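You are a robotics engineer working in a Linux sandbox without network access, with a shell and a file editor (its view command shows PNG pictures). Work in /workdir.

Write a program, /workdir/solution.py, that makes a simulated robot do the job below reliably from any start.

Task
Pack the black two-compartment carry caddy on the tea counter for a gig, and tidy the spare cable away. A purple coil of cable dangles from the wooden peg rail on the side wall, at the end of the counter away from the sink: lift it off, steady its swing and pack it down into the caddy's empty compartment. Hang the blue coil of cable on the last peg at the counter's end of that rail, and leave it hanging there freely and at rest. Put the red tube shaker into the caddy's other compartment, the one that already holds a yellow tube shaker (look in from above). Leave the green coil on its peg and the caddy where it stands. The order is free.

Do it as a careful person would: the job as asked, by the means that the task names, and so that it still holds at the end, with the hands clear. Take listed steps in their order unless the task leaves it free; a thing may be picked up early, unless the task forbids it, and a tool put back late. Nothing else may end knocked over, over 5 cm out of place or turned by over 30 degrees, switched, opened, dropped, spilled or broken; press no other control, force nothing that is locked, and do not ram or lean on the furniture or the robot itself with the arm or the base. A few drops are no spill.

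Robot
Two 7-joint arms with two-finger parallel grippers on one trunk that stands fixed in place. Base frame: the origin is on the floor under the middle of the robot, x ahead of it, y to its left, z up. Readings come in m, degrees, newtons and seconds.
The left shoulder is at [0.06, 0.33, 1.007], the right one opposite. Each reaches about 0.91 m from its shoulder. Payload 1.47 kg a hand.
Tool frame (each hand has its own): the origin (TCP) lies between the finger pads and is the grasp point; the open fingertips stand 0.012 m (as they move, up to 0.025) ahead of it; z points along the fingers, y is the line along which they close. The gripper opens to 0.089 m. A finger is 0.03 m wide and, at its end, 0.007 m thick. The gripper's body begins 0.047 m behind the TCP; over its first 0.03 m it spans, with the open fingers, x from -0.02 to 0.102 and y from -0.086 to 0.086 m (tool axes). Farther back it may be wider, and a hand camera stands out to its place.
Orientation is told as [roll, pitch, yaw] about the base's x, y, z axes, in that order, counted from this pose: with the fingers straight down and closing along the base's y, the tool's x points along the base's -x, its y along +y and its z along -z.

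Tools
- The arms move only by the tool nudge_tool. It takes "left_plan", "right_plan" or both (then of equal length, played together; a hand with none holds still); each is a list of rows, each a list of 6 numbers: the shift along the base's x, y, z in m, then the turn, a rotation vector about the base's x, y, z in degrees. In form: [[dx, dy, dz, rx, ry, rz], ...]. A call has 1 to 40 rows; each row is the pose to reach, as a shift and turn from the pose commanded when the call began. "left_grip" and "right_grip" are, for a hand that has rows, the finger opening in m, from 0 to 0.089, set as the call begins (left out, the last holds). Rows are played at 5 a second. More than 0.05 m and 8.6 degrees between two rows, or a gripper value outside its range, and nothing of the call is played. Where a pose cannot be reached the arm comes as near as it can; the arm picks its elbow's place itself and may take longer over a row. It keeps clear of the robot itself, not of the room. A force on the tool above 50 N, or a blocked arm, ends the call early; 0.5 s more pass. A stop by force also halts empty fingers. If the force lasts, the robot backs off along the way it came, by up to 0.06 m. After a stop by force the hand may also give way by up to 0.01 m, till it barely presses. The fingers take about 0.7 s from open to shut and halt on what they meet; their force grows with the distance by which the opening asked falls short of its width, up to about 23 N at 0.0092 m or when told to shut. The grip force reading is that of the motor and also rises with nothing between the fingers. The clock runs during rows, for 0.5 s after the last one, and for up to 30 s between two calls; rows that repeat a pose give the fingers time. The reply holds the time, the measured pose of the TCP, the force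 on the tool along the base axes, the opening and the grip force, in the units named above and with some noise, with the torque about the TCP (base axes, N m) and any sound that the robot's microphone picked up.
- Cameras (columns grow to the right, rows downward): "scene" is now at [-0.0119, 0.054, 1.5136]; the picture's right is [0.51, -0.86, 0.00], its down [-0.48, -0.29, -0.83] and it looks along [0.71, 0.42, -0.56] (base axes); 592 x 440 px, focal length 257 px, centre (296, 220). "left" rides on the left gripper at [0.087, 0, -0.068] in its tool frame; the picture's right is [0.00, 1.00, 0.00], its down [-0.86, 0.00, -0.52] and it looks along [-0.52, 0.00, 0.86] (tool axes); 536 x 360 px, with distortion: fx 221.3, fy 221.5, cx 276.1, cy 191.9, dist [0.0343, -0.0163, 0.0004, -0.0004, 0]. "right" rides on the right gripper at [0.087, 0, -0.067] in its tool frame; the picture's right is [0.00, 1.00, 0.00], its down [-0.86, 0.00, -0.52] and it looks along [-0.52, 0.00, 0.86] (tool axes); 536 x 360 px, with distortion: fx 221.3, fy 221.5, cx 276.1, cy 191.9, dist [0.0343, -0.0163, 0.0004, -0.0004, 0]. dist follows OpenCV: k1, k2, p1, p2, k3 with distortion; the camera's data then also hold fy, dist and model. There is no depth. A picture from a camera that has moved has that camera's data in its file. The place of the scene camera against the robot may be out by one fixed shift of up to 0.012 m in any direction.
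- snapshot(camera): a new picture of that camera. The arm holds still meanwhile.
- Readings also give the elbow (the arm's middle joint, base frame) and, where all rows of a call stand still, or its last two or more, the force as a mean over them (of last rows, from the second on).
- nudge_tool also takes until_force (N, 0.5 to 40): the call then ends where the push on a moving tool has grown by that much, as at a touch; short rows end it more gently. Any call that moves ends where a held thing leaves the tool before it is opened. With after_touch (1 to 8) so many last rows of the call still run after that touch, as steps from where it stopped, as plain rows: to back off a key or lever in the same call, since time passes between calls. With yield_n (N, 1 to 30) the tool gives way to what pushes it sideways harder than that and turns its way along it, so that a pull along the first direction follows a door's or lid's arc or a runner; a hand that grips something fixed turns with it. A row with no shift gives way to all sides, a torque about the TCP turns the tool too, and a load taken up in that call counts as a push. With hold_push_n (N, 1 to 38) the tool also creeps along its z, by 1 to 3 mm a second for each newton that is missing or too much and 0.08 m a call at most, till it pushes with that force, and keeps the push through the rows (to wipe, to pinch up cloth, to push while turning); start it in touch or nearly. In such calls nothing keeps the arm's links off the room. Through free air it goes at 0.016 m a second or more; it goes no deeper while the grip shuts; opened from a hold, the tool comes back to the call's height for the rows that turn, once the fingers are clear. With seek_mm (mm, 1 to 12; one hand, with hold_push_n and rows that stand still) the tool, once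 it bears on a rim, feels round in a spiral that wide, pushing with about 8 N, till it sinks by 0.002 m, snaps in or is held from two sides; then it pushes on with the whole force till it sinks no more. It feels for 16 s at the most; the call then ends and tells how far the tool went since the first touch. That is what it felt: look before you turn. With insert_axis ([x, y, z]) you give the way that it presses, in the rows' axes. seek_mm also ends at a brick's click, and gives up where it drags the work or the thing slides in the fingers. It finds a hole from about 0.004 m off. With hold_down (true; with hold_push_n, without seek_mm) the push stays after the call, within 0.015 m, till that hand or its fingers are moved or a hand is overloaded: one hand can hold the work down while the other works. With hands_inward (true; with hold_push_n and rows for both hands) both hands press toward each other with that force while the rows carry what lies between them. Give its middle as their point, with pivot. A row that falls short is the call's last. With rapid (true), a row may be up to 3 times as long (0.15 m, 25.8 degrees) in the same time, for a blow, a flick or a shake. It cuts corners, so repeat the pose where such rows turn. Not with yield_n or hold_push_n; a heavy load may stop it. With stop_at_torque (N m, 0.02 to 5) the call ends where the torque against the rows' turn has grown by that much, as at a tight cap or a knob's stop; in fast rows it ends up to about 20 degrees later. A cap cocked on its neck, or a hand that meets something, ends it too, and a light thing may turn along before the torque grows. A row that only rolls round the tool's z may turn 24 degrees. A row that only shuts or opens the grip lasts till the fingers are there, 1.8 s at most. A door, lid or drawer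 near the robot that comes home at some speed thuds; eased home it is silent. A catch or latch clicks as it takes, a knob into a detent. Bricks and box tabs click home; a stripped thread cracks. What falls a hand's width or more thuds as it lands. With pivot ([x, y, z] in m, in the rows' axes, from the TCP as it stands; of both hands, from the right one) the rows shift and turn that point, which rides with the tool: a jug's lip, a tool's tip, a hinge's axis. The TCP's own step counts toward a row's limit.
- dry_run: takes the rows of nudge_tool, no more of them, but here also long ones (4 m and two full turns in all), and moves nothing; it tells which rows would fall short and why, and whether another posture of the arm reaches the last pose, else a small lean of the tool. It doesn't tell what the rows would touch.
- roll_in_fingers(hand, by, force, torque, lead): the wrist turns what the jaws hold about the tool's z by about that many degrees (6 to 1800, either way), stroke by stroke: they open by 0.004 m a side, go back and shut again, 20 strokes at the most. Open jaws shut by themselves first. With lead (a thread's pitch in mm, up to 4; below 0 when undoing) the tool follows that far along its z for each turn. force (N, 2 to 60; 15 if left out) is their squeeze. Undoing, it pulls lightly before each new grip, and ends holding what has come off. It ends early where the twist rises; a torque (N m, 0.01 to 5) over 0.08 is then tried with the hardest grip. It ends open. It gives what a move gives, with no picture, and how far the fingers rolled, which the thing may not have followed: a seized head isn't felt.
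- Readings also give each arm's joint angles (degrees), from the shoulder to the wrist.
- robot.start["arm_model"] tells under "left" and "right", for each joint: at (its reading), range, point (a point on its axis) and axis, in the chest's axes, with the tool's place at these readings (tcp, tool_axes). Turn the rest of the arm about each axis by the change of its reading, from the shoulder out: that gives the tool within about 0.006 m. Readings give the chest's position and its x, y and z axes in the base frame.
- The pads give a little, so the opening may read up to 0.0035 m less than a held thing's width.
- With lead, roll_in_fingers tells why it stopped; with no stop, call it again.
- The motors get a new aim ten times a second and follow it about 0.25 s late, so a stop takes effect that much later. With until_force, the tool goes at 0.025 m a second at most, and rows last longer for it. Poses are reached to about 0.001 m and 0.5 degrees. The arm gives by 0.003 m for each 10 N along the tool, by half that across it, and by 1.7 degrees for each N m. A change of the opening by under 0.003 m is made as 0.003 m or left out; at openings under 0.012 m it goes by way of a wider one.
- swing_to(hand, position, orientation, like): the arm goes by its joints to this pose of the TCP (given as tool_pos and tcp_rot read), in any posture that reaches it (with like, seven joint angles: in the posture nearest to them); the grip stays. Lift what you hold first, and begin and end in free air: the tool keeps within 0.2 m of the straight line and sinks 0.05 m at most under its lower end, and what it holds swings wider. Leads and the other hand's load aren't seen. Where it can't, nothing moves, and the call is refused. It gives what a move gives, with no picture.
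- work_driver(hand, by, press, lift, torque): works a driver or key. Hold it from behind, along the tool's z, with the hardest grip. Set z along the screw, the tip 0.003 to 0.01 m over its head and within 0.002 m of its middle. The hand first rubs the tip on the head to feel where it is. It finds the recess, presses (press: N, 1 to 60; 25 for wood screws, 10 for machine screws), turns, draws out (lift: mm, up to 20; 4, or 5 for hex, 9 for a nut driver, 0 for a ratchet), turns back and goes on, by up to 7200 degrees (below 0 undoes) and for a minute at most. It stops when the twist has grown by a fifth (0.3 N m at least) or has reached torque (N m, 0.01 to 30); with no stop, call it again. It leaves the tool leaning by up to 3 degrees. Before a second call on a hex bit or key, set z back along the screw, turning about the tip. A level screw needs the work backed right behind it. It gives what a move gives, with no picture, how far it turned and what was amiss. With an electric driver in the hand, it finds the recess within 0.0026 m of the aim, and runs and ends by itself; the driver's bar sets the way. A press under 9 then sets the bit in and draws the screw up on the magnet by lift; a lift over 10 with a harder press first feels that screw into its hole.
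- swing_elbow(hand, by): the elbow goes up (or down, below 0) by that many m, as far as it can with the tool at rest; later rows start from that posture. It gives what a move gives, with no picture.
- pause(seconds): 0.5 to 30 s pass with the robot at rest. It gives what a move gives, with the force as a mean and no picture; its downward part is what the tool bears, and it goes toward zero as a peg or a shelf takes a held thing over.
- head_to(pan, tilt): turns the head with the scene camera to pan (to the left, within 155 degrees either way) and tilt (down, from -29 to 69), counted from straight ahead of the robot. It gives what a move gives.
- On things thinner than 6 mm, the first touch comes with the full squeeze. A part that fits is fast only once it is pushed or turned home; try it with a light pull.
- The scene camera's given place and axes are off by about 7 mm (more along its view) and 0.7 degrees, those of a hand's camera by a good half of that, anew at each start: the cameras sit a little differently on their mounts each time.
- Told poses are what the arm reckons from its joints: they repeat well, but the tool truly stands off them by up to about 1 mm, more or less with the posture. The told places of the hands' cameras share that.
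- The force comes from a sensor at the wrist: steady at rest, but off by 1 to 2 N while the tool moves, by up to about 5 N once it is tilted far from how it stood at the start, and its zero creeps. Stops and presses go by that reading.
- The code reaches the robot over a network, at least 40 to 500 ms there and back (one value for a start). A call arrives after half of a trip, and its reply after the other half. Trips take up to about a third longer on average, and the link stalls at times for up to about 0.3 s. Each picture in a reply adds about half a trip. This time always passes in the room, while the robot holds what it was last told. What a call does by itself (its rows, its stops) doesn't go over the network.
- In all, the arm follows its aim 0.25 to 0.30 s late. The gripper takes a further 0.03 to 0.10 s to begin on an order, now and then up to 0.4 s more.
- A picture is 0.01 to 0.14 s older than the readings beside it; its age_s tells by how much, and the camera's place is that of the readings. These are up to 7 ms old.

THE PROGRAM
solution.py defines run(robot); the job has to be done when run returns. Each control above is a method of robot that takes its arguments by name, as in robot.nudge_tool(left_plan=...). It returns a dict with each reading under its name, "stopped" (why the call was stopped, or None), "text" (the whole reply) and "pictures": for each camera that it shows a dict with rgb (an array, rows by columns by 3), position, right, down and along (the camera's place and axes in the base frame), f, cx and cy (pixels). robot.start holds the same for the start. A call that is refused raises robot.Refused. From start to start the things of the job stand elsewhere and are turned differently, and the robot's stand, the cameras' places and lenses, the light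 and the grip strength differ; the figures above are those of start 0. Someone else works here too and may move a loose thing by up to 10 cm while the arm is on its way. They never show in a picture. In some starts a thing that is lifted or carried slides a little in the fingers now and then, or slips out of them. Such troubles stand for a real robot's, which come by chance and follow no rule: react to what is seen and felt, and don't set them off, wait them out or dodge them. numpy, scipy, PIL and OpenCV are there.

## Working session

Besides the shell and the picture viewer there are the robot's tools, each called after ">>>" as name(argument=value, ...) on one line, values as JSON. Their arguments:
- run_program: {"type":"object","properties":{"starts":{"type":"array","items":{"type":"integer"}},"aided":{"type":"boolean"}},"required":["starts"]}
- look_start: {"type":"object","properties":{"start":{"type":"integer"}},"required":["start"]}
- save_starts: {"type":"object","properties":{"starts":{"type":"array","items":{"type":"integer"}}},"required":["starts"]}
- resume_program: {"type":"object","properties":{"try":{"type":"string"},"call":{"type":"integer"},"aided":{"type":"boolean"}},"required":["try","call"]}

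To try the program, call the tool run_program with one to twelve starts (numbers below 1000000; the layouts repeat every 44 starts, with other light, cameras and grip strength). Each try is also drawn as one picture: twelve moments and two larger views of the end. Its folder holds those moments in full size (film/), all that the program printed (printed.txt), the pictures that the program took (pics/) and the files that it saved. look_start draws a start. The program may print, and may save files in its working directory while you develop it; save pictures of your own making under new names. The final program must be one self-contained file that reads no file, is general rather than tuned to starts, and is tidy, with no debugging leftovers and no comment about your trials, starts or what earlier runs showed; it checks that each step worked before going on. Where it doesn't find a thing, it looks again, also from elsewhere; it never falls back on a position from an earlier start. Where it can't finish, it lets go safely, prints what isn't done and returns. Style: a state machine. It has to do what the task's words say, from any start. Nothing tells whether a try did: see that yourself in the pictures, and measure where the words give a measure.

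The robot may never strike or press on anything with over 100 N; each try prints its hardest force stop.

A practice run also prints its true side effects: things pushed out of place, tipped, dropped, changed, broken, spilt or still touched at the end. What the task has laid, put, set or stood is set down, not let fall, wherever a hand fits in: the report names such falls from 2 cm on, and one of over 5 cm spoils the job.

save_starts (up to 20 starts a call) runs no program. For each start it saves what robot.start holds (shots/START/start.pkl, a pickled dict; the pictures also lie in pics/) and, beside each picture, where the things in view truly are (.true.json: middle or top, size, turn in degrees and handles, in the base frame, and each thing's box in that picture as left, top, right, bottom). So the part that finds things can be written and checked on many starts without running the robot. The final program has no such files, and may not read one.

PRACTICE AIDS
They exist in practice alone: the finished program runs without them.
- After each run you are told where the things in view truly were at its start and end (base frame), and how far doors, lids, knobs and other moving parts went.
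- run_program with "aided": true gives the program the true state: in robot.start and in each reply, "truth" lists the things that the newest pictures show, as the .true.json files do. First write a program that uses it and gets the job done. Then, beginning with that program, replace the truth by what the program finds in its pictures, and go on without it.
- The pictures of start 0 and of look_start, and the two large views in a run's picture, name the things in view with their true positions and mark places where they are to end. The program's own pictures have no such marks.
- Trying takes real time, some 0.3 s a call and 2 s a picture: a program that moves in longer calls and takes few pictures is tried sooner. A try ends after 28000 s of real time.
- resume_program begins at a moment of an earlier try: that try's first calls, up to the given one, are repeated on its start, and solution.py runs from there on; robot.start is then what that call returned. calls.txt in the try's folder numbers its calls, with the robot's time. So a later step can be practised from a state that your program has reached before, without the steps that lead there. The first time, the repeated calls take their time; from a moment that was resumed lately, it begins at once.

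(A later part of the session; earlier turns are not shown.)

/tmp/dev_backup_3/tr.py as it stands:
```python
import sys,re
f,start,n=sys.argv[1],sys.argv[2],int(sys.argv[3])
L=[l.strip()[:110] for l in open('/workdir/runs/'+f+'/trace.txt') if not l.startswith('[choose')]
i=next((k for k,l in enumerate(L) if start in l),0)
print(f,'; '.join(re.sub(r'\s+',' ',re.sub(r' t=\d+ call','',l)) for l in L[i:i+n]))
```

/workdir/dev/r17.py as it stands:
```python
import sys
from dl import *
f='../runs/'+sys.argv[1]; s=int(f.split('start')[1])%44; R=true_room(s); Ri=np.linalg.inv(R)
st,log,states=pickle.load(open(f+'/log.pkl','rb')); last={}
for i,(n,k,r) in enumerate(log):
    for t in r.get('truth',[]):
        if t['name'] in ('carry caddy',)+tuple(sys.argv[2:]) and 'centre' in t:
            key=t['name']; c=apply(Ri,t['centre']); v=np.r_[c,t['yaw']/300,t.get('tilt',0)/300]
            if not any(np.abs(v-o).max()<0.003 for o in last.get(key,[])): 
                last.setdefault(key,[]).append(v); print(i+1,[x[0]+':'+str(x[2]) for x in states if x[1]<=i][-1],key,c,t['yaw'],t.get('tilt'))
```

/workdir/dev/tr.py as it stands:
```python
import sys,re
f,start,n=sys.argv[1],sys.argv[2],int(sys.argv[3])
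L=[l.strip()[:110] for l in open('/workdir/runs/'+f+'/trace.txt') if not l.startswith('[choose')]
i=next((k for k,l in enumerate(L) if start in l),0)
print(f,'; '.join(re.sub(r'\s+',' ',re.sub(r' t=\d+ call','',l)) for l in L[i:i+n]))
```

>>> run_program(starts=[14,25,93,100,55,33,34,35,37,38,42,20], aided=true)

```text
start 14: the program ran to its end; ended at 471 s after 128 calls; force stops 0; side effects: none; picture: runs/019_start14/film.png
truly, at the start (base frame, m): coiled cable middle [0.42, 0.496, 1.297], turned 0.0 degrees; coiled cable middle [0.63, 0.365, 0.921], turned 180.0 degrees; tube shaker middle [0.828, 0.285, 0.97], turned -164.0 degrees; coiled cable middle [-0.04, 0.496, 1.297], turned 0.0 degrees
truly, at the end (base frame, m): coiled cable middle [0.589, 0.045, 1.002], turned -22.0 degrees; caddy top [0.575, 0.055, 0.914], turned 90.0 degrees; coiled cable middle [0.42, 0.477, 1.302], turned -179.0 degrees; right cable peg top [0.42, 0.455, 1.374], turned 0.0 degrees; tube shaker middle [0.717, 0.118, 0.974], turned 152.0 degrees; caddy top [0.692, 0.055, 0.914], turned 90.0 degrees; carry caddy middle [0.633, 0.055, 1.015], turned 90.0 degrees; coffee machine pod lever middle [0.835, 0.175, 1.145], turned to -0.0 degrees (shut 0.0, open 95.0); tube shaker middle [0.718, -0.079, 0.974], turned 0.0 degrees
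truly, parts that move: coffee machine pod lever turns from 0 (shut) to 95 (open) degrees: -0 at the start, -0 to -0 on the way, -0 at the end; kettle switch turns from 0 (shut) to 14 (open) degrees: -0 at the start, -0 to -0 on the way, -0 at the end; kettle lid turns from 0 (shut) to 82 (open) degrees: -0 at the start, -0 to -0 on the way, -0 at the end; top tea counter drawer slides from 0 (shut) to 475 (open) mm: 0 at the start, 0 to 0 on the way, 0 at the end; second tea counter drawer slides from 0 (shut) to 475 (open) mm: 0 at the start, 0 to 0 on the way, 0 at the end
done

start 25: the program ran to its end; ended at 440 s after 137 calls; force stops 0; side effects: none; picture: runs/019_start25/film.png
truly, at the start (base frame, m): coiled cable middle [0.47, 0.496, 1.297], turned 0.0 degrees; coiled cable middle [0.68, 0.292, 0.921], turned 180.0 degrees; tube shaker middle [0.837, 0.397, 0.97], turned 21.0 degrees; coiled cable middle [0.01, 0.496, 1.297], turned 0.0 degrees
truly, at the end (base frame, m): coiled cable middle [0.637, 0.004, 1.002], turned -112.0 degrees; caddy top [0.626, -0.017, 0.914], turned 90.0 degrees; coiled cable middle [0.468, 0.483, 1.301], turned -179.0 degrees; right cable peg top [0.47, 0.455, 1.374], turned 0.0 degrees; tube shaker middle [0.758, 0.117, 0.974], turned 1.0 degrees; carry caddy middle [0.684, -0.017, 1.015], turned 90.0 degrees; coffee machine pod lever middle [0.885, 0.102, 1.145], turned to -0.0 degrees (shut 0.0, open 95.0); tube shaker middle [0.768, -0.152, 0.974], turned 0.0 degrees
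truly, parts that move: coffee machine pod lever turns from 0 (shut) to 95 (open) degrees: -0 at the start, -0 to -0 on the way, -0 at the end; kettle lid turns from 0 (shut) to 82 (open) degrees: -0 at the start, -0 to -0 on the way, -0 at the end; kettle switch turns from 0 (shut) to 14 (open) degrees: -0 at the start, -0 to -0 on the way, -0 at the end; coffee machine brew button slides from 0 (shut) to 2 (open) mm: -0 at the start, -0 to -0 on the way, -0 at the end; top tea counter drawer slides from 0 (shut) to 475 (open) mm: 0 at the start, 0 to 0 on the way, 0 at the end; second tea counter drawer slides from 0 (shut) to 475 (open) mm: 0 at the start, 0 to 0 on the way, 0 at the end
done

start 93: the program ran to its end; ended at 498 s after 150 calls; force stops 0; side effects: none; picture: runs/019_start93/film.png
truly, at the start (base frame, m): coiled cable middle [0.42, 0.496, 1.297], turned 0.0 degrees; coiled cable middle [0.62, 0.265, 0.921], turned 180.0 degrees; tube shaker middle [0.859, 0.248, 0.97], turned 147.0 degrees; tube shaker middle [0.57, 0.063, 0.974], turned 176.0 degrees
truly, at the end (base frame, m): coiled cable middle [0.762, -0.035, 1.006], turned 103.0 degrees; caddy top [0.707, -0.081, 0.914], turned -95.0 degrees; coiled cable middle [0.419, 0.472, 1.303], turned -178.0 degrees; right cable peg top [0.42, 0.455, 1.374], turned 0.0 degrees; tube shaker middle [0.582, -0.096, 0.974], turned 121.0 degrees; caddy top [0.591, -0.07, 0.914], turned -95.0 degrees; tube shaker middle [0.577, 0.065, 0.974], turned 175.0 degrees; carry caddy middle [0.649, -0.076, 1.015], turned -95.0 degrees; coffee machine pod lever middle [0.876, 0.13, 1.145], turned to -0.0 degrees (shut 0.0, open 95.0)
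truly, parts that move: coffee machine pod lever turns from 0 (shut) to 95 (open) degrees: -0 at the start, -0 to -0 on the way, -0 at the end; kettle switch turns from 0 (shut) to 14 (open) degrees: -0 at the start, -0 to -0 on the way, -0 at the end; kettle lid turns from 0 (shut) to 82 (open) degrees: -0 at the start, -0 to -0 on the way, -0 at the end; top tea counter drawer slides from 0 (shut) to 475 (open) mm: 0 at the start, 0 to 0 on the way, 0 at the end; second tea counter drawer slides from 0 (shut) to 475 (open) mm: 0 at the start, 0 to 0 on the way, 0 at the end
no arm reaches the purple thing with a grasp that is of use | done

start 100: the program ran to its end; ended at 464 s after 136 calls; force stops 0; side effects: none; picture: runs/019_start100/film.png
truly, at the start (base frame, m): coiled cable middle [0.42, 0.496, 1.297], turned 0.0 degrees; coiled cable middle [0.666, 0.373, 0.921], turned -166.0 degrees; tube shaker middle [0.83, 0.001, 0.97], turned 94.0 degrees
truly, at the end (base frame, m): coiled cable middle [0.594, -0.021, 1.005], turned -14.0 degrees; caddy top [0.575, -0.014, 0.914], turned 90.0 degrees; coiled cable middle [0.419, 0.481, 1.301], turned 177.0 degrees; right cable peg top [0.42, 0.455, 1.374], turned 0.0 degrees; tube shaker middle [0.72, 0.113, 0.974], turned 64.0 degrees; caddy top [0.692, -0.014, 0.914], turned 90.0 degrees; carry caddy middle [0.633, -0.014, 1.015], turned 90.0 degrees; coffee machine pod lever middle [0.835, 0.106, 1.145], turned to -0.0 degrees (shut 0.0, open 95.0); tube shaker middle [0.718, -0.148, 0.974], turned 0.0 degrees
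truly, parts that move: coffee machine pod lever turns from 0 (shut) to 95 (open) degrees: -0 at the start, -0 to -0 on the way, -0 at the end; kettle switch turns from 0 (shut) to 14 (open) degrees: -0 at the start, -0 to -0 on the way, -0 at the end; kettle lid turns from 0 (shut) to 82 (open) degrees: -0 at the start, -0 to -0 on the way, -0 at the end; top tea counter drawer slides from 0 (shut) to 475 (open) mm: 0 at the start, 0 to 0 on the way, 0 at the end; second tea counter drawer slides from 0 (shut) to 475 (open) mm: 0 at the start, 0 to 0 on the way, 0 at the end; coffee machine brew button slides from 0 (shut) to 2 (open) mm: -0 at the start, -0 to -0 on the way, -0 at the end; tap spout turns from 0 (shut) to 60 (open) degrees: 0 at the start, 0 to 0 on the way, 0 at the end
done

start 55: the program ran to its end; ended at 323 s after 92 calls; force stops 0; side effects: none; picture: runs/019_start55/film.png
truly, at the start (base frame, m): coiled cable middle [0.37, 0.546, 1.297], turned 0.0 degrees; coiled cable middle [0.58, 0.285, 0.921], turned 180.0 degrees; tube shaker middle [0.734, 0.293, 0.97], turned -74.0 degrees
truly, at the end (base frame, m): coiled cable middle [0.538, -0.018, 1.001], turned -133.0 degrees; caddy top [0.525, -0.025, 0.914], turned 90.0 degrees; coiled cable middle [0.37, 0.525, 1.303], turned -178.0 degrees; tube shaker middle [0.66, 0.028, 0.974], turned -88.0 degrees; caddy top [0.642, -0.025, 0.914], turned 90.0 degrees; carry caddy middle [0.584, -0.025, 1.015], turned 90.0 degrees; coffee machine pod lever middle [0.785, 0.095, 1.145], turned to -0.0 degrees (shut 0.0, open 95.0); tube shaker middle [0.668, -0.159, 0.974], turned 0.0 degrees
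truly, parts that move: coffee machine pod lever turns from 0 (shut) to 95 (open) degrees: -0 at the start, -0 to -0 on the way, -0 at the end; kettle lid turns from 0 (shut) to 82 (open) degrees: -0 at the start, -0 to -0 on the way, -0 at the end; kettle switch turns from 0 (shut) to 14 (open) degrees: -0 at the start, -0 to -0 on the way, -0 at the end; coffee machine brew button slides from 0 (shut) to 2 (open) mm: -0 at the start, -0 to -0 on the way, -0 at the end; top tea counter drawer slides from 0 (shut) to 475 (open) mm: 0 at the start, 0 to 0 on the way, 0 at the end; second tea counter drawer slides from 0 (shut) to 475 (open) mm: 0 at the start, 0 to 0 on the way, 0 at the end
done

start 33: the program ran to its end; ended at 400 s after 117 calls; force stops 0; side effects: none; picture: runs/019_start33/film.png
truly, at the start (base frame, m): coiled cable middle [0.47, 0.496, 1.297], turned 0.0 degrees; coiled cable middle [0.673, 0.374, 0.921], turned -89.0 degrees; tube shaker middle [0.836, 0.455, 0.97], turned -146.0 degrees
truly, at the end (base frame, m): coiled cable middle [0.646, 0.07, 1.006], turned -106.0 degrees; caddy top [0.625, 0.052, 0.914], turned 90.0 degrees; coiled cable middle [0.469, 0.481, 1.301], turned -176.0 degrees; right cable peg top [0.47, 0.455, 1.374], turned 0.0 degrees; tube shaker middle [0.77, 0.178, 0.974], turned 116.0 degrees; caddy top [0.742, 0.052, 0.914], turned 90.0 degrees; carry caddy middle [0.684, 0.052, 1.015], turned 90.0 degrees; coffee machine pod lever middle [0.885, 0.172, 1.145], turned to -0.0 degrees (shut 0.0, open 95.0); tube shaker middle [0.768, -0.082, 0.974], turned 0.0 degrees
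truly, parts that move: coffee machine pod lever turns from 0 (shut) to 95 (open) degrees: -0 at the start, -0 to -0 on the way, -0 at the end; kettle switch turns from 0 (shut) to 14 (open) degrees: -0 at the start, -0 to -0 on the way, -0 at the end; kettle lid turns from 0 (shut) to 82 (open) degrees: -0 at the start, -0 to -0 on the way, -0 at the end; coffee machine brew button slides from 0 (shut) to 2 (open) mm: -0 at the start, -0 to -0 on the way, -0 at the end; top tea counter drawer slides from 0 (shut) to 475 (open) mm: 0 at the start, 0 to 0 on the way, 0 at the end; second tea counter drawer slides from 0 (shut) to 475 (open) mm: 0 at the start, 0 to 0 on the way, 0 at the end
done

start 34: the program ran to its end; ended at 1021 s after 259 calls; force stops 0; side effects: none; picture: runs/019_start34/film.png
truly, at the start (base frame, m): coiled cable middle [0.42, 0.496, 1.297], turned 0.0 degrees; coiled cable middle [0.63, 0.233, 0.921], turned 180.0 degrees; tube shaker middle [0.795, 0.19, 0.97], turned -156.0 degrees
truly, at the end (base frame, m): coiled cable middle [0.587, -0.038, 1.004], turned -108.0 degrees; caddy top [0.575, -0.077, 0.914], turned 90.0 degrees; coiled cable middle [0.42, 0.48, 1.302], turned -180.0 degrees; right cable peg top [0.42, 0.455, 1.374], turned 0.0 degrees; tube shaker middle [0.752, 0.306, 0.934], turned 171.0 degrees; carry caddy middle [0.634, -0.077, 1.015], turned 90.0 degrees; coffee machine pod lever middle [0.835, 0.043, 1.145], turned to -0.0 degrees (shut 0.0, open 95.0); tube shaker middle [0.718, -0.211, 0.974], turned 0.0 degrees
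truly, parts that move: coffee machine pod lever turns from 0 (shut) to 95 (open) degrees: -0 at the start, -0 to -0 on the way, -0 at the end; kettle lid turns from 0 (shut) to 82 (open) degrees: -0 at the start, -0 to -0 on the way, -0 at the end; kettle switch turns from 0 (shut) to 14 (open) degrees: -0 at the start, -0 to -0 on the way, -0 at the end; top tea counter drawer slides from 0 (shut) to 475 (open) mm: 0 at the start, 0 to 0 on the way, 0 at the end; second tea counter drawer slides from 0 (shut) to 475 (open) mm: 0 at the start, 0 to 0 on the way, 0 at the end
carry (red): stopped in row 6 (left hand): the held thing left the tool; the commanded pose is now the measure | take (red): stopped in row 5 (left hand): the force on the tool changed by as much as was asked; the commanded | take (red): stopped in row 5 (left hand): the force on the tool changed by as much as was asked; the commanded | ..17.. | not done: the red shaker isn't in the yellow shaker's compartment

start 35: the program ran to its end; ended at 366 s after 107 calls; force stops 0; side effects: none; picture: runs/019_start35/film.png
truly, at the start (base frame, m): coiled cable middle [0.37, 0.546, 1.297], turned 0.0 degrees; coiled cable middle [0.634, 0.421, 0.921], turned -152.0 degrees; tube shaker middle [0.559, 0.233, 0.97], turned 160.0 degrees
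truly, at the end (base frame, m): coiled cable middle [0.54, 0.002, 0.999], turned -142.0 degrees; caddy top [0.528, 0.003, 0.914], turned 89.0 degrees; coiled cable middle [0.369, 0.53, 1.301], turned -178.0 degrees; right cable peg top [0.37, 0.505, 1.374], turned 0.0 degrees; tube shaker middle [0.673, 0.108, 0.974], turned 41.0 degrees; carry caddy middle [0.587, 0.002, 1.015], turned 89.0 degrees; coffee machine pod lever middle [0.785, 0.122, 1.145], turned to -0.0 degrees (shut 0.0, open 95.0); tube shaker middle [0.669, -0.134, 0.974], turned -1.0 degrees
truly, parts that move: coffee machine pod lever turns from 0 (shut) to 95 (open) degrees: -0 at the start, -0 to -0 on the way, -0 at the end; kettle lid turns from 0 (shut) to 82 (open) degrees: -0 at the start, -0 to -0 on the way, -0 at the end; kettle switch turns from 0 (shut) to 14 (open) degrees: -0 at the start, -0 to -0 on the way, -0 at the end; coffee machine brew button slides from 0 (shut) to 2 (open) mm: -0 at the start, -0 to -0 on the way, -0 at the end; top tea counter drawer slides from 0 (shut) to 475 (open) mm: 0 at the start, 0 to 0 on the way, 0 at the end; second tea counter drawer slides from 0 (shut) to 475 (open) mm: 0 at the start, 0 to 0 on the way, 0 at the end
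done

start 37: the program ran to its end; ended at 515 s after 168 calls; force stops 0; side effects: none; picture: runs/019_start37/film.png
truly, at the start (base frame, m): coiled cable middle [0.719, 0.054, 1.297], turned -45.0 degrees; caddy top [0.509, -0.375, 0.914], turned 45.0 degrees; coiled cable middle [0.815, -0.16, 0.921], turned 38.0 degrees; right cable peg top [0.689, 0.025, 1.374], turned -45.0 degrees; tube shaker middle [0.849, -0.347, 0.97], turned -69.0 degrees; coiled cable middle [0.393, 0.379, 1.297], turned -45.0 degrees; carry caddy middle [0.55, -0.416, 1.015], turned 45.0 degrees; tube shaker middle [0.515, -0.57, 0.974], turned -45.0 degrees
truly, at the end (base frame, m): coiled cable middle [0.524, -0.381, 1.003], turned 55.0 degrees; caddy top [0.509, -0.375, 0.914], turned 45.0 degrees; coiled cable middle [0.705, 0.044, 1.299], turned 135.0 degrees; right cable peg top [0.689, 0.025, 1.374], turned -45.0 degrees; tube shaker middle [0.603, -0.466, 0.974], turned 65.0 degrees; caddy top [0.592, -0.458, 0.914], turned 45.0 degrees; coiled cable middle [0.393, 0.379, 1.297], turned -45.0 degrees; carry caddy middle [0.551, -0.416, 1.015], turned 45.0 degrees; coffee machine pod lever middle [0.778, -0.474, 1.145], turned to -0.0 degrees (shut 0.0, open 95.0); tube shaker middle [0.515, -0.571, 0.974], turned -45.0 degrees
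truly, parts that move: coffee machine pod lever turns from 0 (shut) to 95 (open) degrees: -0 at the start, -0 to -0 on the way, -0 at the end; kettle switch turns from 0 (shut) to 14 (open) degrees: -0 at the start, -0 to -0 on the way, -0 at the end; kettle lid turns from 0 (shut) to 82 (open) degrees: -0 at the start, -0 to -0 on the way, -0 at the end; coffee machine brew button slides from 0 (shut) to 2 (open) mm: -0 at the start, -0 to -0 on the way, -0 at the end; top tea counter drawer slides from 0 (shut) to 475 (open) mm: 0 at the start, 0 to 0 on the way, 0 at the end; second tea counter drawer slides from 0 (shut) to 475 (open) mm: 0 at the start, 0 to 0 on the way, 0 at the end
take (purple): stopped in row 10 (right hand): the force on the tool changed by as much as was asked; the comm | done

start 38: the program ran to its end; ended at 778 s after 274 calls; force stops 0; side effects: none; picture: runs/019_start38/film.png
truly, at the start (base frame, m): coiled cable middle [0.47, 0.496, 1.297], turned 0.0 degrees; coiled cable middle [0.68, 0.364, 0.921], turned 180.0 degrees; tube shaker middle [0.859, 0.328, 0.97], turned -144.0 degrees
truly, at the end (base frame, m): coiled cable middle [0.646, 0.049, 1.001], turned 90.0 degrees; caddy top [0.627, 0.054, 0.914], turned 90.0 degrees; coiled cable middle [0.47, 0.477, 1.302], turned -179.0 degrees; right cable peg top [0.47, 0.455, 1.374], turned 0.0 degrees; tube shaker middle [0.774, 0.178, 0.974], turned -166.0 degrees; carry caddy middle [0.685, 0.054, 1.015], turned 90.0 degrees; tube shaker middle [0.768, -0.081, 0.974], turned 0.0 degrees
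truly, parts that move: coffee machine pod lever turns from 0 (shut) to 95 (open) degrees: -0 at the start, -0 to -0 on the way, -0 at the end; kettle lid turns from 0 (shut) to 82 (open) degrees: -0 at the start, -0 to -0 on the way, -0 at the end; kettle switch turns from 0 (shut) to 14 (open) degrees: -0 at the start, -0 to -0 on the way, -0 at the end; coffee machine brew button slides from 0 (shut) to 2 (open) mm: -0 at the start, -0 to -0 on the way, -0 at the end; top tea counter drawer slides from 0 (shut) to 475 (open) mm: 0 at the start, 0 to 0 on the way, 0 at the end; second tea counter drawer slides from 0 (shut) to 475 (open) mm: 0 at the start, 0 to 0 on the way, 0 at the end
lower (red): stopped in row 5 (left hand): the force on the tool changed by as much as was asked; the commande | lower (red): stopped in row 5 (left hand): the force on the tool changed by as much as was asked; the commande | lower (red): stopped in row 5 (left hand): the force on the tool changed by as much as was asked; the commande | ..7.. | done

start 42: the program ran to its end; ended at 442 s after 137 calls; force stops 0; side effects: none; picture: runs/019_start42/film.png
truly, at the start (base frame, m): coiled cable middle [0.42, 0.496, 1.297], turned 0.0 degrees; coiled cable middle [0.659, 0.408, 0.921], turned -107.0 degrees; tube shaker middle [0.838, 0.316, 0.97], turned 11.0 degrees
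truly, at the end (base frame, m): coiled cable middle [0.633, 0.027, 1.0], turned -112.0 degrees; caddy top [0.623, 0.01, 0.914], turned 90.0 degrees; coiled cable middle [0.419, 0.476, 1.301], turned -180.0 degrees; right cable peg top [0.42, 0.455, 1.374], turned 0.0 degrees; tube shaker middle [0.753, 0.141, 0.974], turned -14.0 degrees; carry caddy middle [0.682, 0.01, 1.015], turned 90.0 degrees; coffee machine pod lever middle [0.883, 0.13, 1.145], turned to -0.0 degrees (shut 0.0, open 95.0); tube shaker middle [0.766, -0.124, 0.974], turned 0.0 degrees
truly, parts that move: coffee machine pod lever turns from 0 (shut) to 95 (open) degrees: -0 at the start, -0 to -0 on the way, -0 at the end; kettle switch turns from 0 (shut) to 14 (open) degrees: -0 at the start, -0 to -0 on the way, -0 at the end; coffee machine brew button slides from 0 (shut) to 2 (open) mm: -0 at the start, -0 to -0 on the way, -0 at the end; top tea counter drawer slides from 0 (shut) to 475 (open) mm: 0 at the start, 0 to 0 on the way, 0 at the end; kettle lid turns from 0 (shut) to 82 (open) degrees: -0 at the start, -0 to -0 on the way, -0 at the end; second tea counter drawer slides from 0 (shut) to 475 (open) mm: 0 at the start, 0 to 0 on the way, 0 at the end
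done

start 20: the program ran to its end; ended at 296 s after 75 calls; force stops 0; side effects: none; picture: runs/019_start20/film.png
truly, at the start (base frame, m): coiled cable middle [0.86, 0.337, 1.297], turned -45.0 degrees; caddy top [0.649, -0.14, 0.914], turned 45.0 degrees; coiled cable middle [0.921, 0.084, 0.921], turned 138.0 degrees; right cable peg top [0.831, 0.308, 1.374], turned -45.0 degrees; tube shaker middle [1.143, 0.033, 0.97], turned 118.0 degrees; tube shaker middle [0.655, -0.336, 0.974], turned -45.0 degrees
truly, at the end (base frame, m): coiled cable middle [0.653, -0.147, 0.997], turned 45.0 degrees; caddy top [0.649, -0.14, 0.914], turned 45.0 degrees; coiled cable middle [0.921, 0.083, 0.921], turned 137.0 degrees; right cable peg top [0.831, 0.308, 1.374], turned -45.0 degrees; tube shaker middle [1.143, 0.033, 0.97], turned 118.0 degrees; caddy top [0.732, -0.223, 0.914], turned 45.0 degrees; carry caddy middle [0.69, -0.182, 1.015], turned 45.0 degrees; coffee machine pod lever middle [0.918, -0.24, 1.145], turned to -0.0 degrees (shut 0.0, open 95.0); tube shaker middle [0.655, -0.336, 0.974], turned -45.0 degrees
truly, parts that move: coffee machine pod lever turns from 0 (shut) to 95 (open) degrees: -0 at the start, -0 to -0 on the way, -0 at the end; coffee machine brew button slides from 0 (shut) to 2 (open) mm: -0 at the start, -0 to -0 on the way, -0 at the end; top tea counter drawer slides from 0 (shut) to 475 (open) mm: 0 at the start, 0 to 0 on the way, 0 at the end; kettle switch turns from 0 (shut) to 14 (open) degrees: -0 at the start, -0 to -0 on the way, -0 at the end; second tea counter drawer slides from 0 (shut) to 475 (open) mm: 0 at the start, 0 to 0 on the way, 0 at the end
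approach (blue): the left arm can't work there | no arm reaches the blue thing with a grasp that is of use | no arm reaches the blue thing with a grasp that is of use | ..8.. | not done: the blue coil doesn't hang on the last peg; the red shaker isn't in the yellow shaker's compartment
```

```bash
cd /workdir; python dev/tr.py 019_start34 'plan red' 150 | cut -c1-260 | head -120; grep -h "cpu" runs/019_start*/trace.txt | grep finish
```

```text
019_start34 plan red left 4.73 0; detour 2.12 0.12 left left; [approach 67]; approach [-1. -2. 0.]; [take 72]; there 0.28 0.95; width 0.0477; [steady 79]; in hand [22. -0. 22.] [-0. -0. -0.]; caddy [ 1. -0. 0.] 1.0 0.77 1.0; [carry 82] cpu 125 mem 342; carry (
[finish t=464 call 136] cpu 323 mem 358
[finish t=470 call 128] cpu 210 mem 355
[finish t=296 call 75] cpu 399 mem 354
[finish t=440 call 137] cpu 199 mem 368
[finish t=400 call 117] cpu 177 mem 351
[finish t=1020 call 259] cpu 554 mem 401
[finish t=366 call 107] cpu 177 mem 355
[finish t=515 call 168] cpu 234 mem 368
[finish t=778 call 274] cpu 358 mem 389
[finish t=441 call 137] cpu 197 mem 356
[finish t=322 call 92] cpu 132 mem 352
[finish t=498 call 150] cpu 214 mem 369
```

View /workdir/runs/019_start34/film.png

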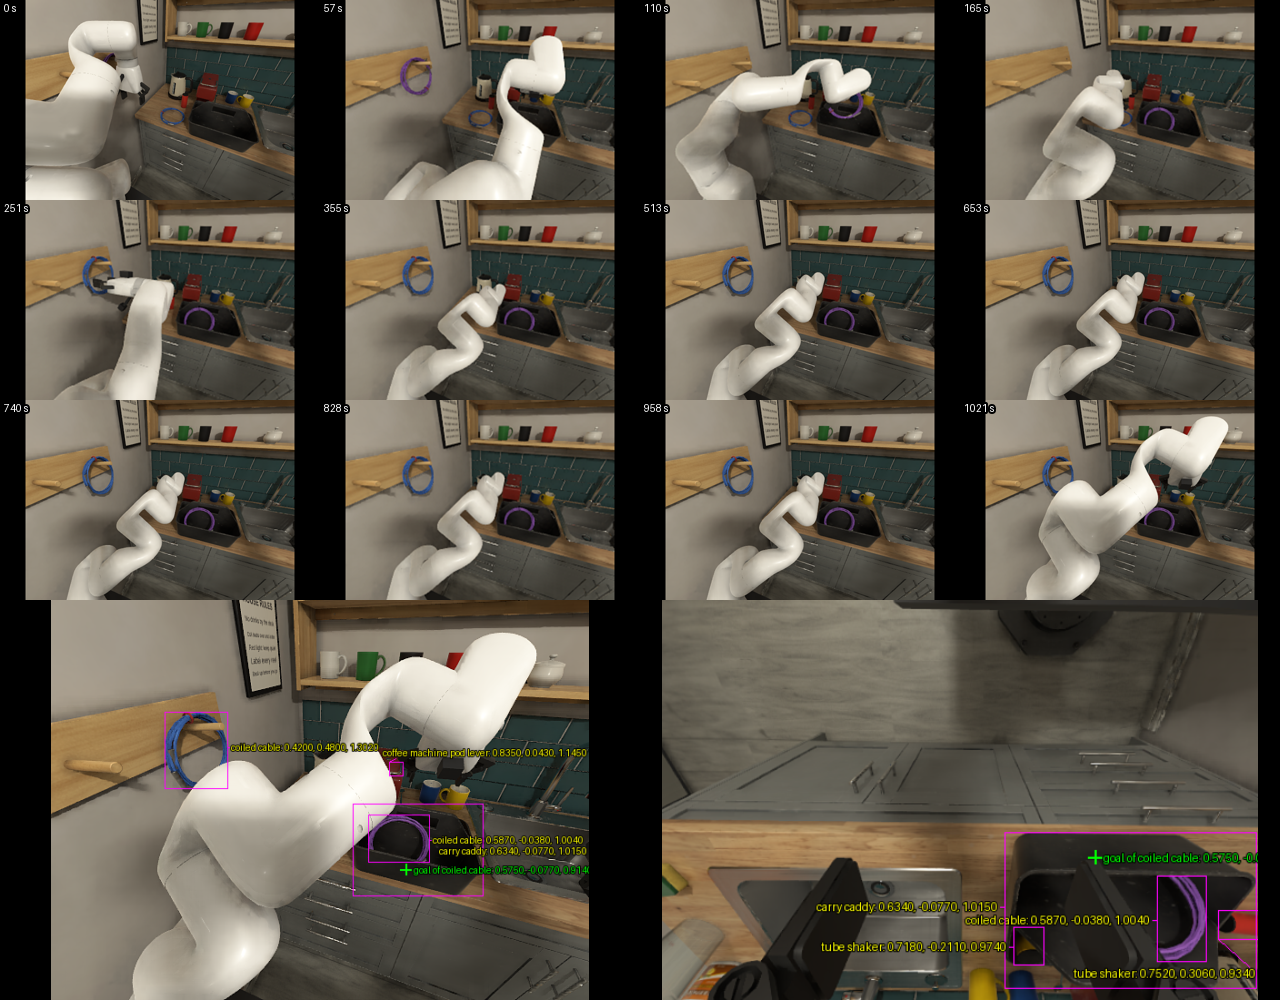

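```bash
cd /workdir; grep -n "" runs/019_start34/trace.txt | sed -n '/plan red/,$p' | cut -c1-200 | head -90; cat dev/r18.py
```

```text
45:   plan red left 4.73 0
46:   detour 2.12 0.12 left left
47:[approach t=224 call 67]
48:   approach [-1. -2.  0.]
49:[take t=270 call 72]
50:   there 0.28 0.95
51:   width 0.0477
52:[steady t=288 call 79]
53:   in hand [22. -0. 22.] [-0. -0. -0.]
54:   caddy [ 1. -0.  0.] 1.0 0.77 1.0
55:[carry t=290 call 82] cpu 125 mem 342
56:carry (red): stopped in row 6 (left hand): the held thing left the tool; the commanded pose is now the measured one
57:[recover t=297 call 83]
58:[choose t=299 call 86] cpu 134 mem 361
59:[plan t=299 call 86]
60:   plan red None inf 0
61:   detour 2.12 0.48 left left
62:[approach t=299 call 86]
63:   approach [2. 5. 0.]
64:   approach [-0.  1.  0.]
65:[take t=347 call 92]
66:take (red): stopped in row 5 (left hand): the force on the tool changed by as much as was asked; the commanded pose now lies on the row's line, as far along as the tool got
67:[recover t=363 call 97]
68:[choose t=366 call 100] cpu 175 mem 364
69:[plan t=366 call 100]
70:   plan red None inf 0
71:   detour 2.12 0.44 left left
72:[approach t=366 call 100]
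73:   approach [ 0. -0.  0.]
74:[take t=399 call 103]
75:take (red): stopped in row 5 (left hand): the force on the tool changed by as much as was asked; the commanded pose now lies on the row's line, as far along as the tool got
76:[recover t=415 call 108]
77:[choose t=418 call 111] cpu 208 mem 368
78:[plan t=418 call 111]
79:   plan red None inf 0
80:   detour 2.12 0.44 left left
81:[approach t=418 call 111]
82:   approach [ 0. -0.  0.]
83:[take t=450 call 114]
84:take (red): stopped in row 5 (left hand): the force on the tool changed by as much as was asked; the commanded pose now lies on the row's line, as far along as the tool got
85:[recover t=466 call 119]
86:[choose t=468 call 122] cpu 239 mem 368
87:[plan t=468 call 122]
88:   plan red None inf 0
89:   detour 2.12 0.45 left left
90:[approach t=468 call 122]
91:   approach [-0. -0.  0.]
92:[take t=493 call 125]
93:take (red): stopped in row 5 (left hand): the force on the tool changed by as much as was asked; the commanded pose now lies on the row's line, as far along as the tool got
94:[recover t=509 call 130]
95:[choose t=512 call 133] cpu 264 mem 371
96:[plan t=512 call 133]
97:   plan red None inf 0
98:   detour 2.12 0.44 left left
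99:[approach t=512 call 133]
100:   approach [-0.  0.  0.]
101:[take t=540 call 136]
102:take (red): stopped in row 5 (left hand): the force on the tool changed by as much as was asked; the commanded pose now lies on the row's line, as far along as the tool got
103:[recover t=555 call 141]
104:[choose t=558 call 144] cpu 291 mem 371
105:[plan t=558 call 144]
106:   plan red None inf 0
107:   detour 2.12 0.43 left left
108:[approach t=558 call 144]
109:   approach [-0. -0.  0.]
110:[take t=587 call 147]
111:take (red): stopped in row 5 (left hand): the force on the tool changed by as much as was asked; the commanded pose now lies on the row's line, as far along as the tool got
112:[recover t=603 call 152]
113:[choose t=606 call 155] cpu 319 mem 373
114:[plan t=606 call 155]
115:   plan red None inf 0
116:   detour 2.12 0.44 left left
117:[approach t=606 call 155]
118:   approach [ 0. -0.  0.]
119:[take t=634 call 158]
120:take (red): stopped in row 5 (left hand): the force on the tool changed by as much as was asked; the commanded pose now lies on the row's line, as far along as the tool got
121:[recover t=650 call 163]
122:[choose t=652 call 166] cpu 346 mem 378
123:[plan t=652 call 166]
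124:   plan red None inf 0
125:   detour 2.12 0.44 left left
126:[approach t=652 call 166]
127:   approach [0. 0. 0.]
128:[take t=678 call 169]
129:take (red): stopped in row 5 (left hand): the force on the tool changed by as much as was asked; the commanded pose now lies on the row's line, as far along as the tool got
130:[recover t=693 call 174]
131:[choose t=696 call 177] cpu 371 mem 380
132:[plan t=696 call 177]
133:   plan red None inf 0
134:   detour 2.12 0.44 left left
import sys
from dl import *
f='../runs/'+sys.argv[1]; c0,c1=int(sys.argv[2]),int(sys.argv[3]); s=int(f.split('start')[1])%44
st,log,states=pickle.load(open(f+'/log.pkl','rb')); S=[x for x in states if x[1]<=c0][-1]; h=S[3]; C=np.linalg.inv(S[5]['caddy']) if len(sys.argv)<5 else np.linalg.inv(true_room(s)); pics=[]
for i in range(c0,c1+1):
    n,k,r=log[i-1]
    if n=='snapshot': pics.append(i); continue
    T=C@pose(r[h+'_tool_pos'],Rotation.from_euler('xyz',r[h+'_tcp_rot'],degrees=True).as_matrix()@TOOL_DOWN)
    print(i,n[:6],'p',T[:3,3],'z',np.round(T[:3,2],2),'y',np.round(T[:3,1],2),'F',r[h+'_ft_force'],'o',r[h+'_opening'],(r['stopped'] or '')[:30])
if pics: sheet(f,pics,scale=1,cols=min(3,len(pics)))
```

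```bash
cd /workdir/dev; python r18.py 019_start34 72 100 room; python r17.py 019_start34 'tube shaker' | tail -12; cat r7.py
```

```text
73 nudge_ p [ 0.358 -0.256  1.042] z [ 0.4  -0.31 -0.87] y [0.62 0.79 0.  ] F [-0.4, -0.4, 0.5] o 0.0685 
74 nudge_ p [ 0.372 -0.267  1.012] z [ 0.39 -0.31 -0.87] y [ 0.62  0.79 -0.  ] F [-0.3, -0.3, 0.3] o 0.0685 
76 nudge_ p [ 0.372 -0.268  1.012] z [ 0.39 -0.31 -0.87] y [ 0.62  0.79 -0.  ] F [-0.5, -0.4, 0.5] o 0.0477 
78 nudge_ p [ 0.372 -0.267  1.027] z [ 0.39 -0.31 -0.87] y [ 0.62  0.79 -0.  ] F [-0.2, -0.4, -0.4] o 0.0477 
79 nudge_ p [ 0.36  -0.258  1.082] z [ 0.4  -0.31 -0.87] y [0.62 0.79 0.  ] F [-0.2, -0.5, -0.4] o 0.0473 
80 pause p [ 0.36  -0.258  1.082] z [ 0.4  -0.31 -0.87] y [0.62 0.79 0.  ] F [-0.2, -0.5, -0.4] o 0.0473 
83 nudge_ p [ 0.272 -0.226  1.102] z [ 0.3  -0.4  -0.87] y [ 0.8   0.61 -0.  ] F [-0.3, -0.5, 0.5] o 0.0176 stopped in row 6 (left hand): 
84 pause p [ 0.272 -0.226  1.102] z [ 0.3  -0.4  -0.87] y [ 0.79  0.61 -0.  ] F [-0.1, -0.2, 0.4] o 0.0 
87 nudge_ p [ 0.272 -0.226  1.102] z [ 0.3  -0.4  -0.87] y [ 0.79  0.61 -0.  ] F [-0.2, -0.3, 0.4] o 0.068 
88 swing_ p [ 0.272 -0.226  1.102] z [ 0.3  -0.4  -0.87] y [ 0.79  0.61 -0.  ] F [-0.4, -0.2, 0.4] o 0.068 
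89 nudge_ p [ 0.32  -0.192  1.04 ] z [ 0.3   0.53 -0.79] y [ 0.95 -0.15  0.26] F [-0.1, -0.3, 0.6] o 0.068 
91 nudge_ p [ 0.323 -0.186  1.04 ] z [ 0.31  0.53 -0.79] y [ 0.95 -0.16  0.26] F [-0.2, -0.2, 0.5] o 0.068 
93 nudge_ p [ 0.312 -0.205  0.968] z [ 0.31  0.53 -0.79] y [ 0.95 -0.16  0.26] F [-0.5, -0.1, 0.8] o 0.068 
94 nudge_ p [ 0.32  -0.188  0.944] z [ 0.3   0.53 -0.79] y [ 0.95 -0.16  0.26] F [-0.2, -0.2, 1.6] o 0.068 stopped in row 5 (left hand): 
95 nudge_ p [ 0.32  -0.188  0.944] z [ 0.3   0.53 -0.79] y [ 0.95 -0.16  0.26] F [-0.2, 0.2, 1.5] o 0.068 
96 nudge_ p [ 0.312 -0.205  0.967] z [ 0.31  0.53 -0.79] y [ 0.95 -0.16  0.26] F [-0.2, -0.2, 0.5] o 0.068 
97 nudge_ p [ 0.323 -0.186  1.04 ] z [ 0.31  0.52 -0.79] y [ 0.95 -0.16  0.26] F [-0.3, -0.2, 0.5] o 0.068 
98 pause p [ 0.323 -0.186  1.04 ] z [ 0.3   0.52 -0.8 ] y [ 0.95 -0.16  0.26] F [-0.3, -0.2, 0.5] o 0.068 
1 survey:None tube shaker [ 0.375 -0.265  0.97 ] -156.0 0
6 survey:None carry caddy [ 0.213 -0.532  1.015] 90.0 0
6 survey:None tube shaker [ 0.297 -0.666  0.974] 0.0 0
76 take:red tube shaker [ 0.373 -0.268  0.97 ] -158.0 0
78 take:red tube shaker [ 0.372 -0.268  0.985] -158.0 0
79 take:red tube shaker [ 0.36  -0.257  1.   ] -161.0 1
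83 carry:red tube shaker [ 0.332 -0.149  0.934] 171.0 90
from dl import *
import glob
# slips: where they happened (room frame), time since grip, and tool attitude
for f in sorted(sum([glob.glob('../runs/'+a+'*') for a in sys.argv[1:]],[])):
    st,log,states=pickle.load(open(f+'/log.pkl','rb'))
    for i,(n,k,r) in enumerate(log):
        if 'left the tool' in (r.get('stopped') or ''):
            s=[s for s in states if s[1]<=i][-1]; h=s[3]; R=np.linalg.inv(s[5]['room'])
            tk=[x for x in states if x[1]<=i and x[0]=='take'][-1]; th=tk[5]['things'][s[2]]
            g=[j for j in range(tk[1],i+1) if log[j][1].get(h+'_grip')==0][-1]
            rot=R[:3,:3]@Rotation.from_euler('xyz',r[h+'_tcp_rot'],degrees=True).as_matrix()@TOOL_DOWN
            nxt=[x for x in states if x[1]>i and x[0] in('plan','search','finish')][0][5]['things'][s[2]]
            print(f[8:],s[0],s[2],'call',i+1,'from',apply(R,th[:3,3]),'at',apply(R,r[h+'_tool_pos']),'z',rot[:,2].round(1),'dt %.0f'%(r['t']-log[g][2]['t']),'->',None if nxt is None else apply(R,nxt[:3,3]))
```

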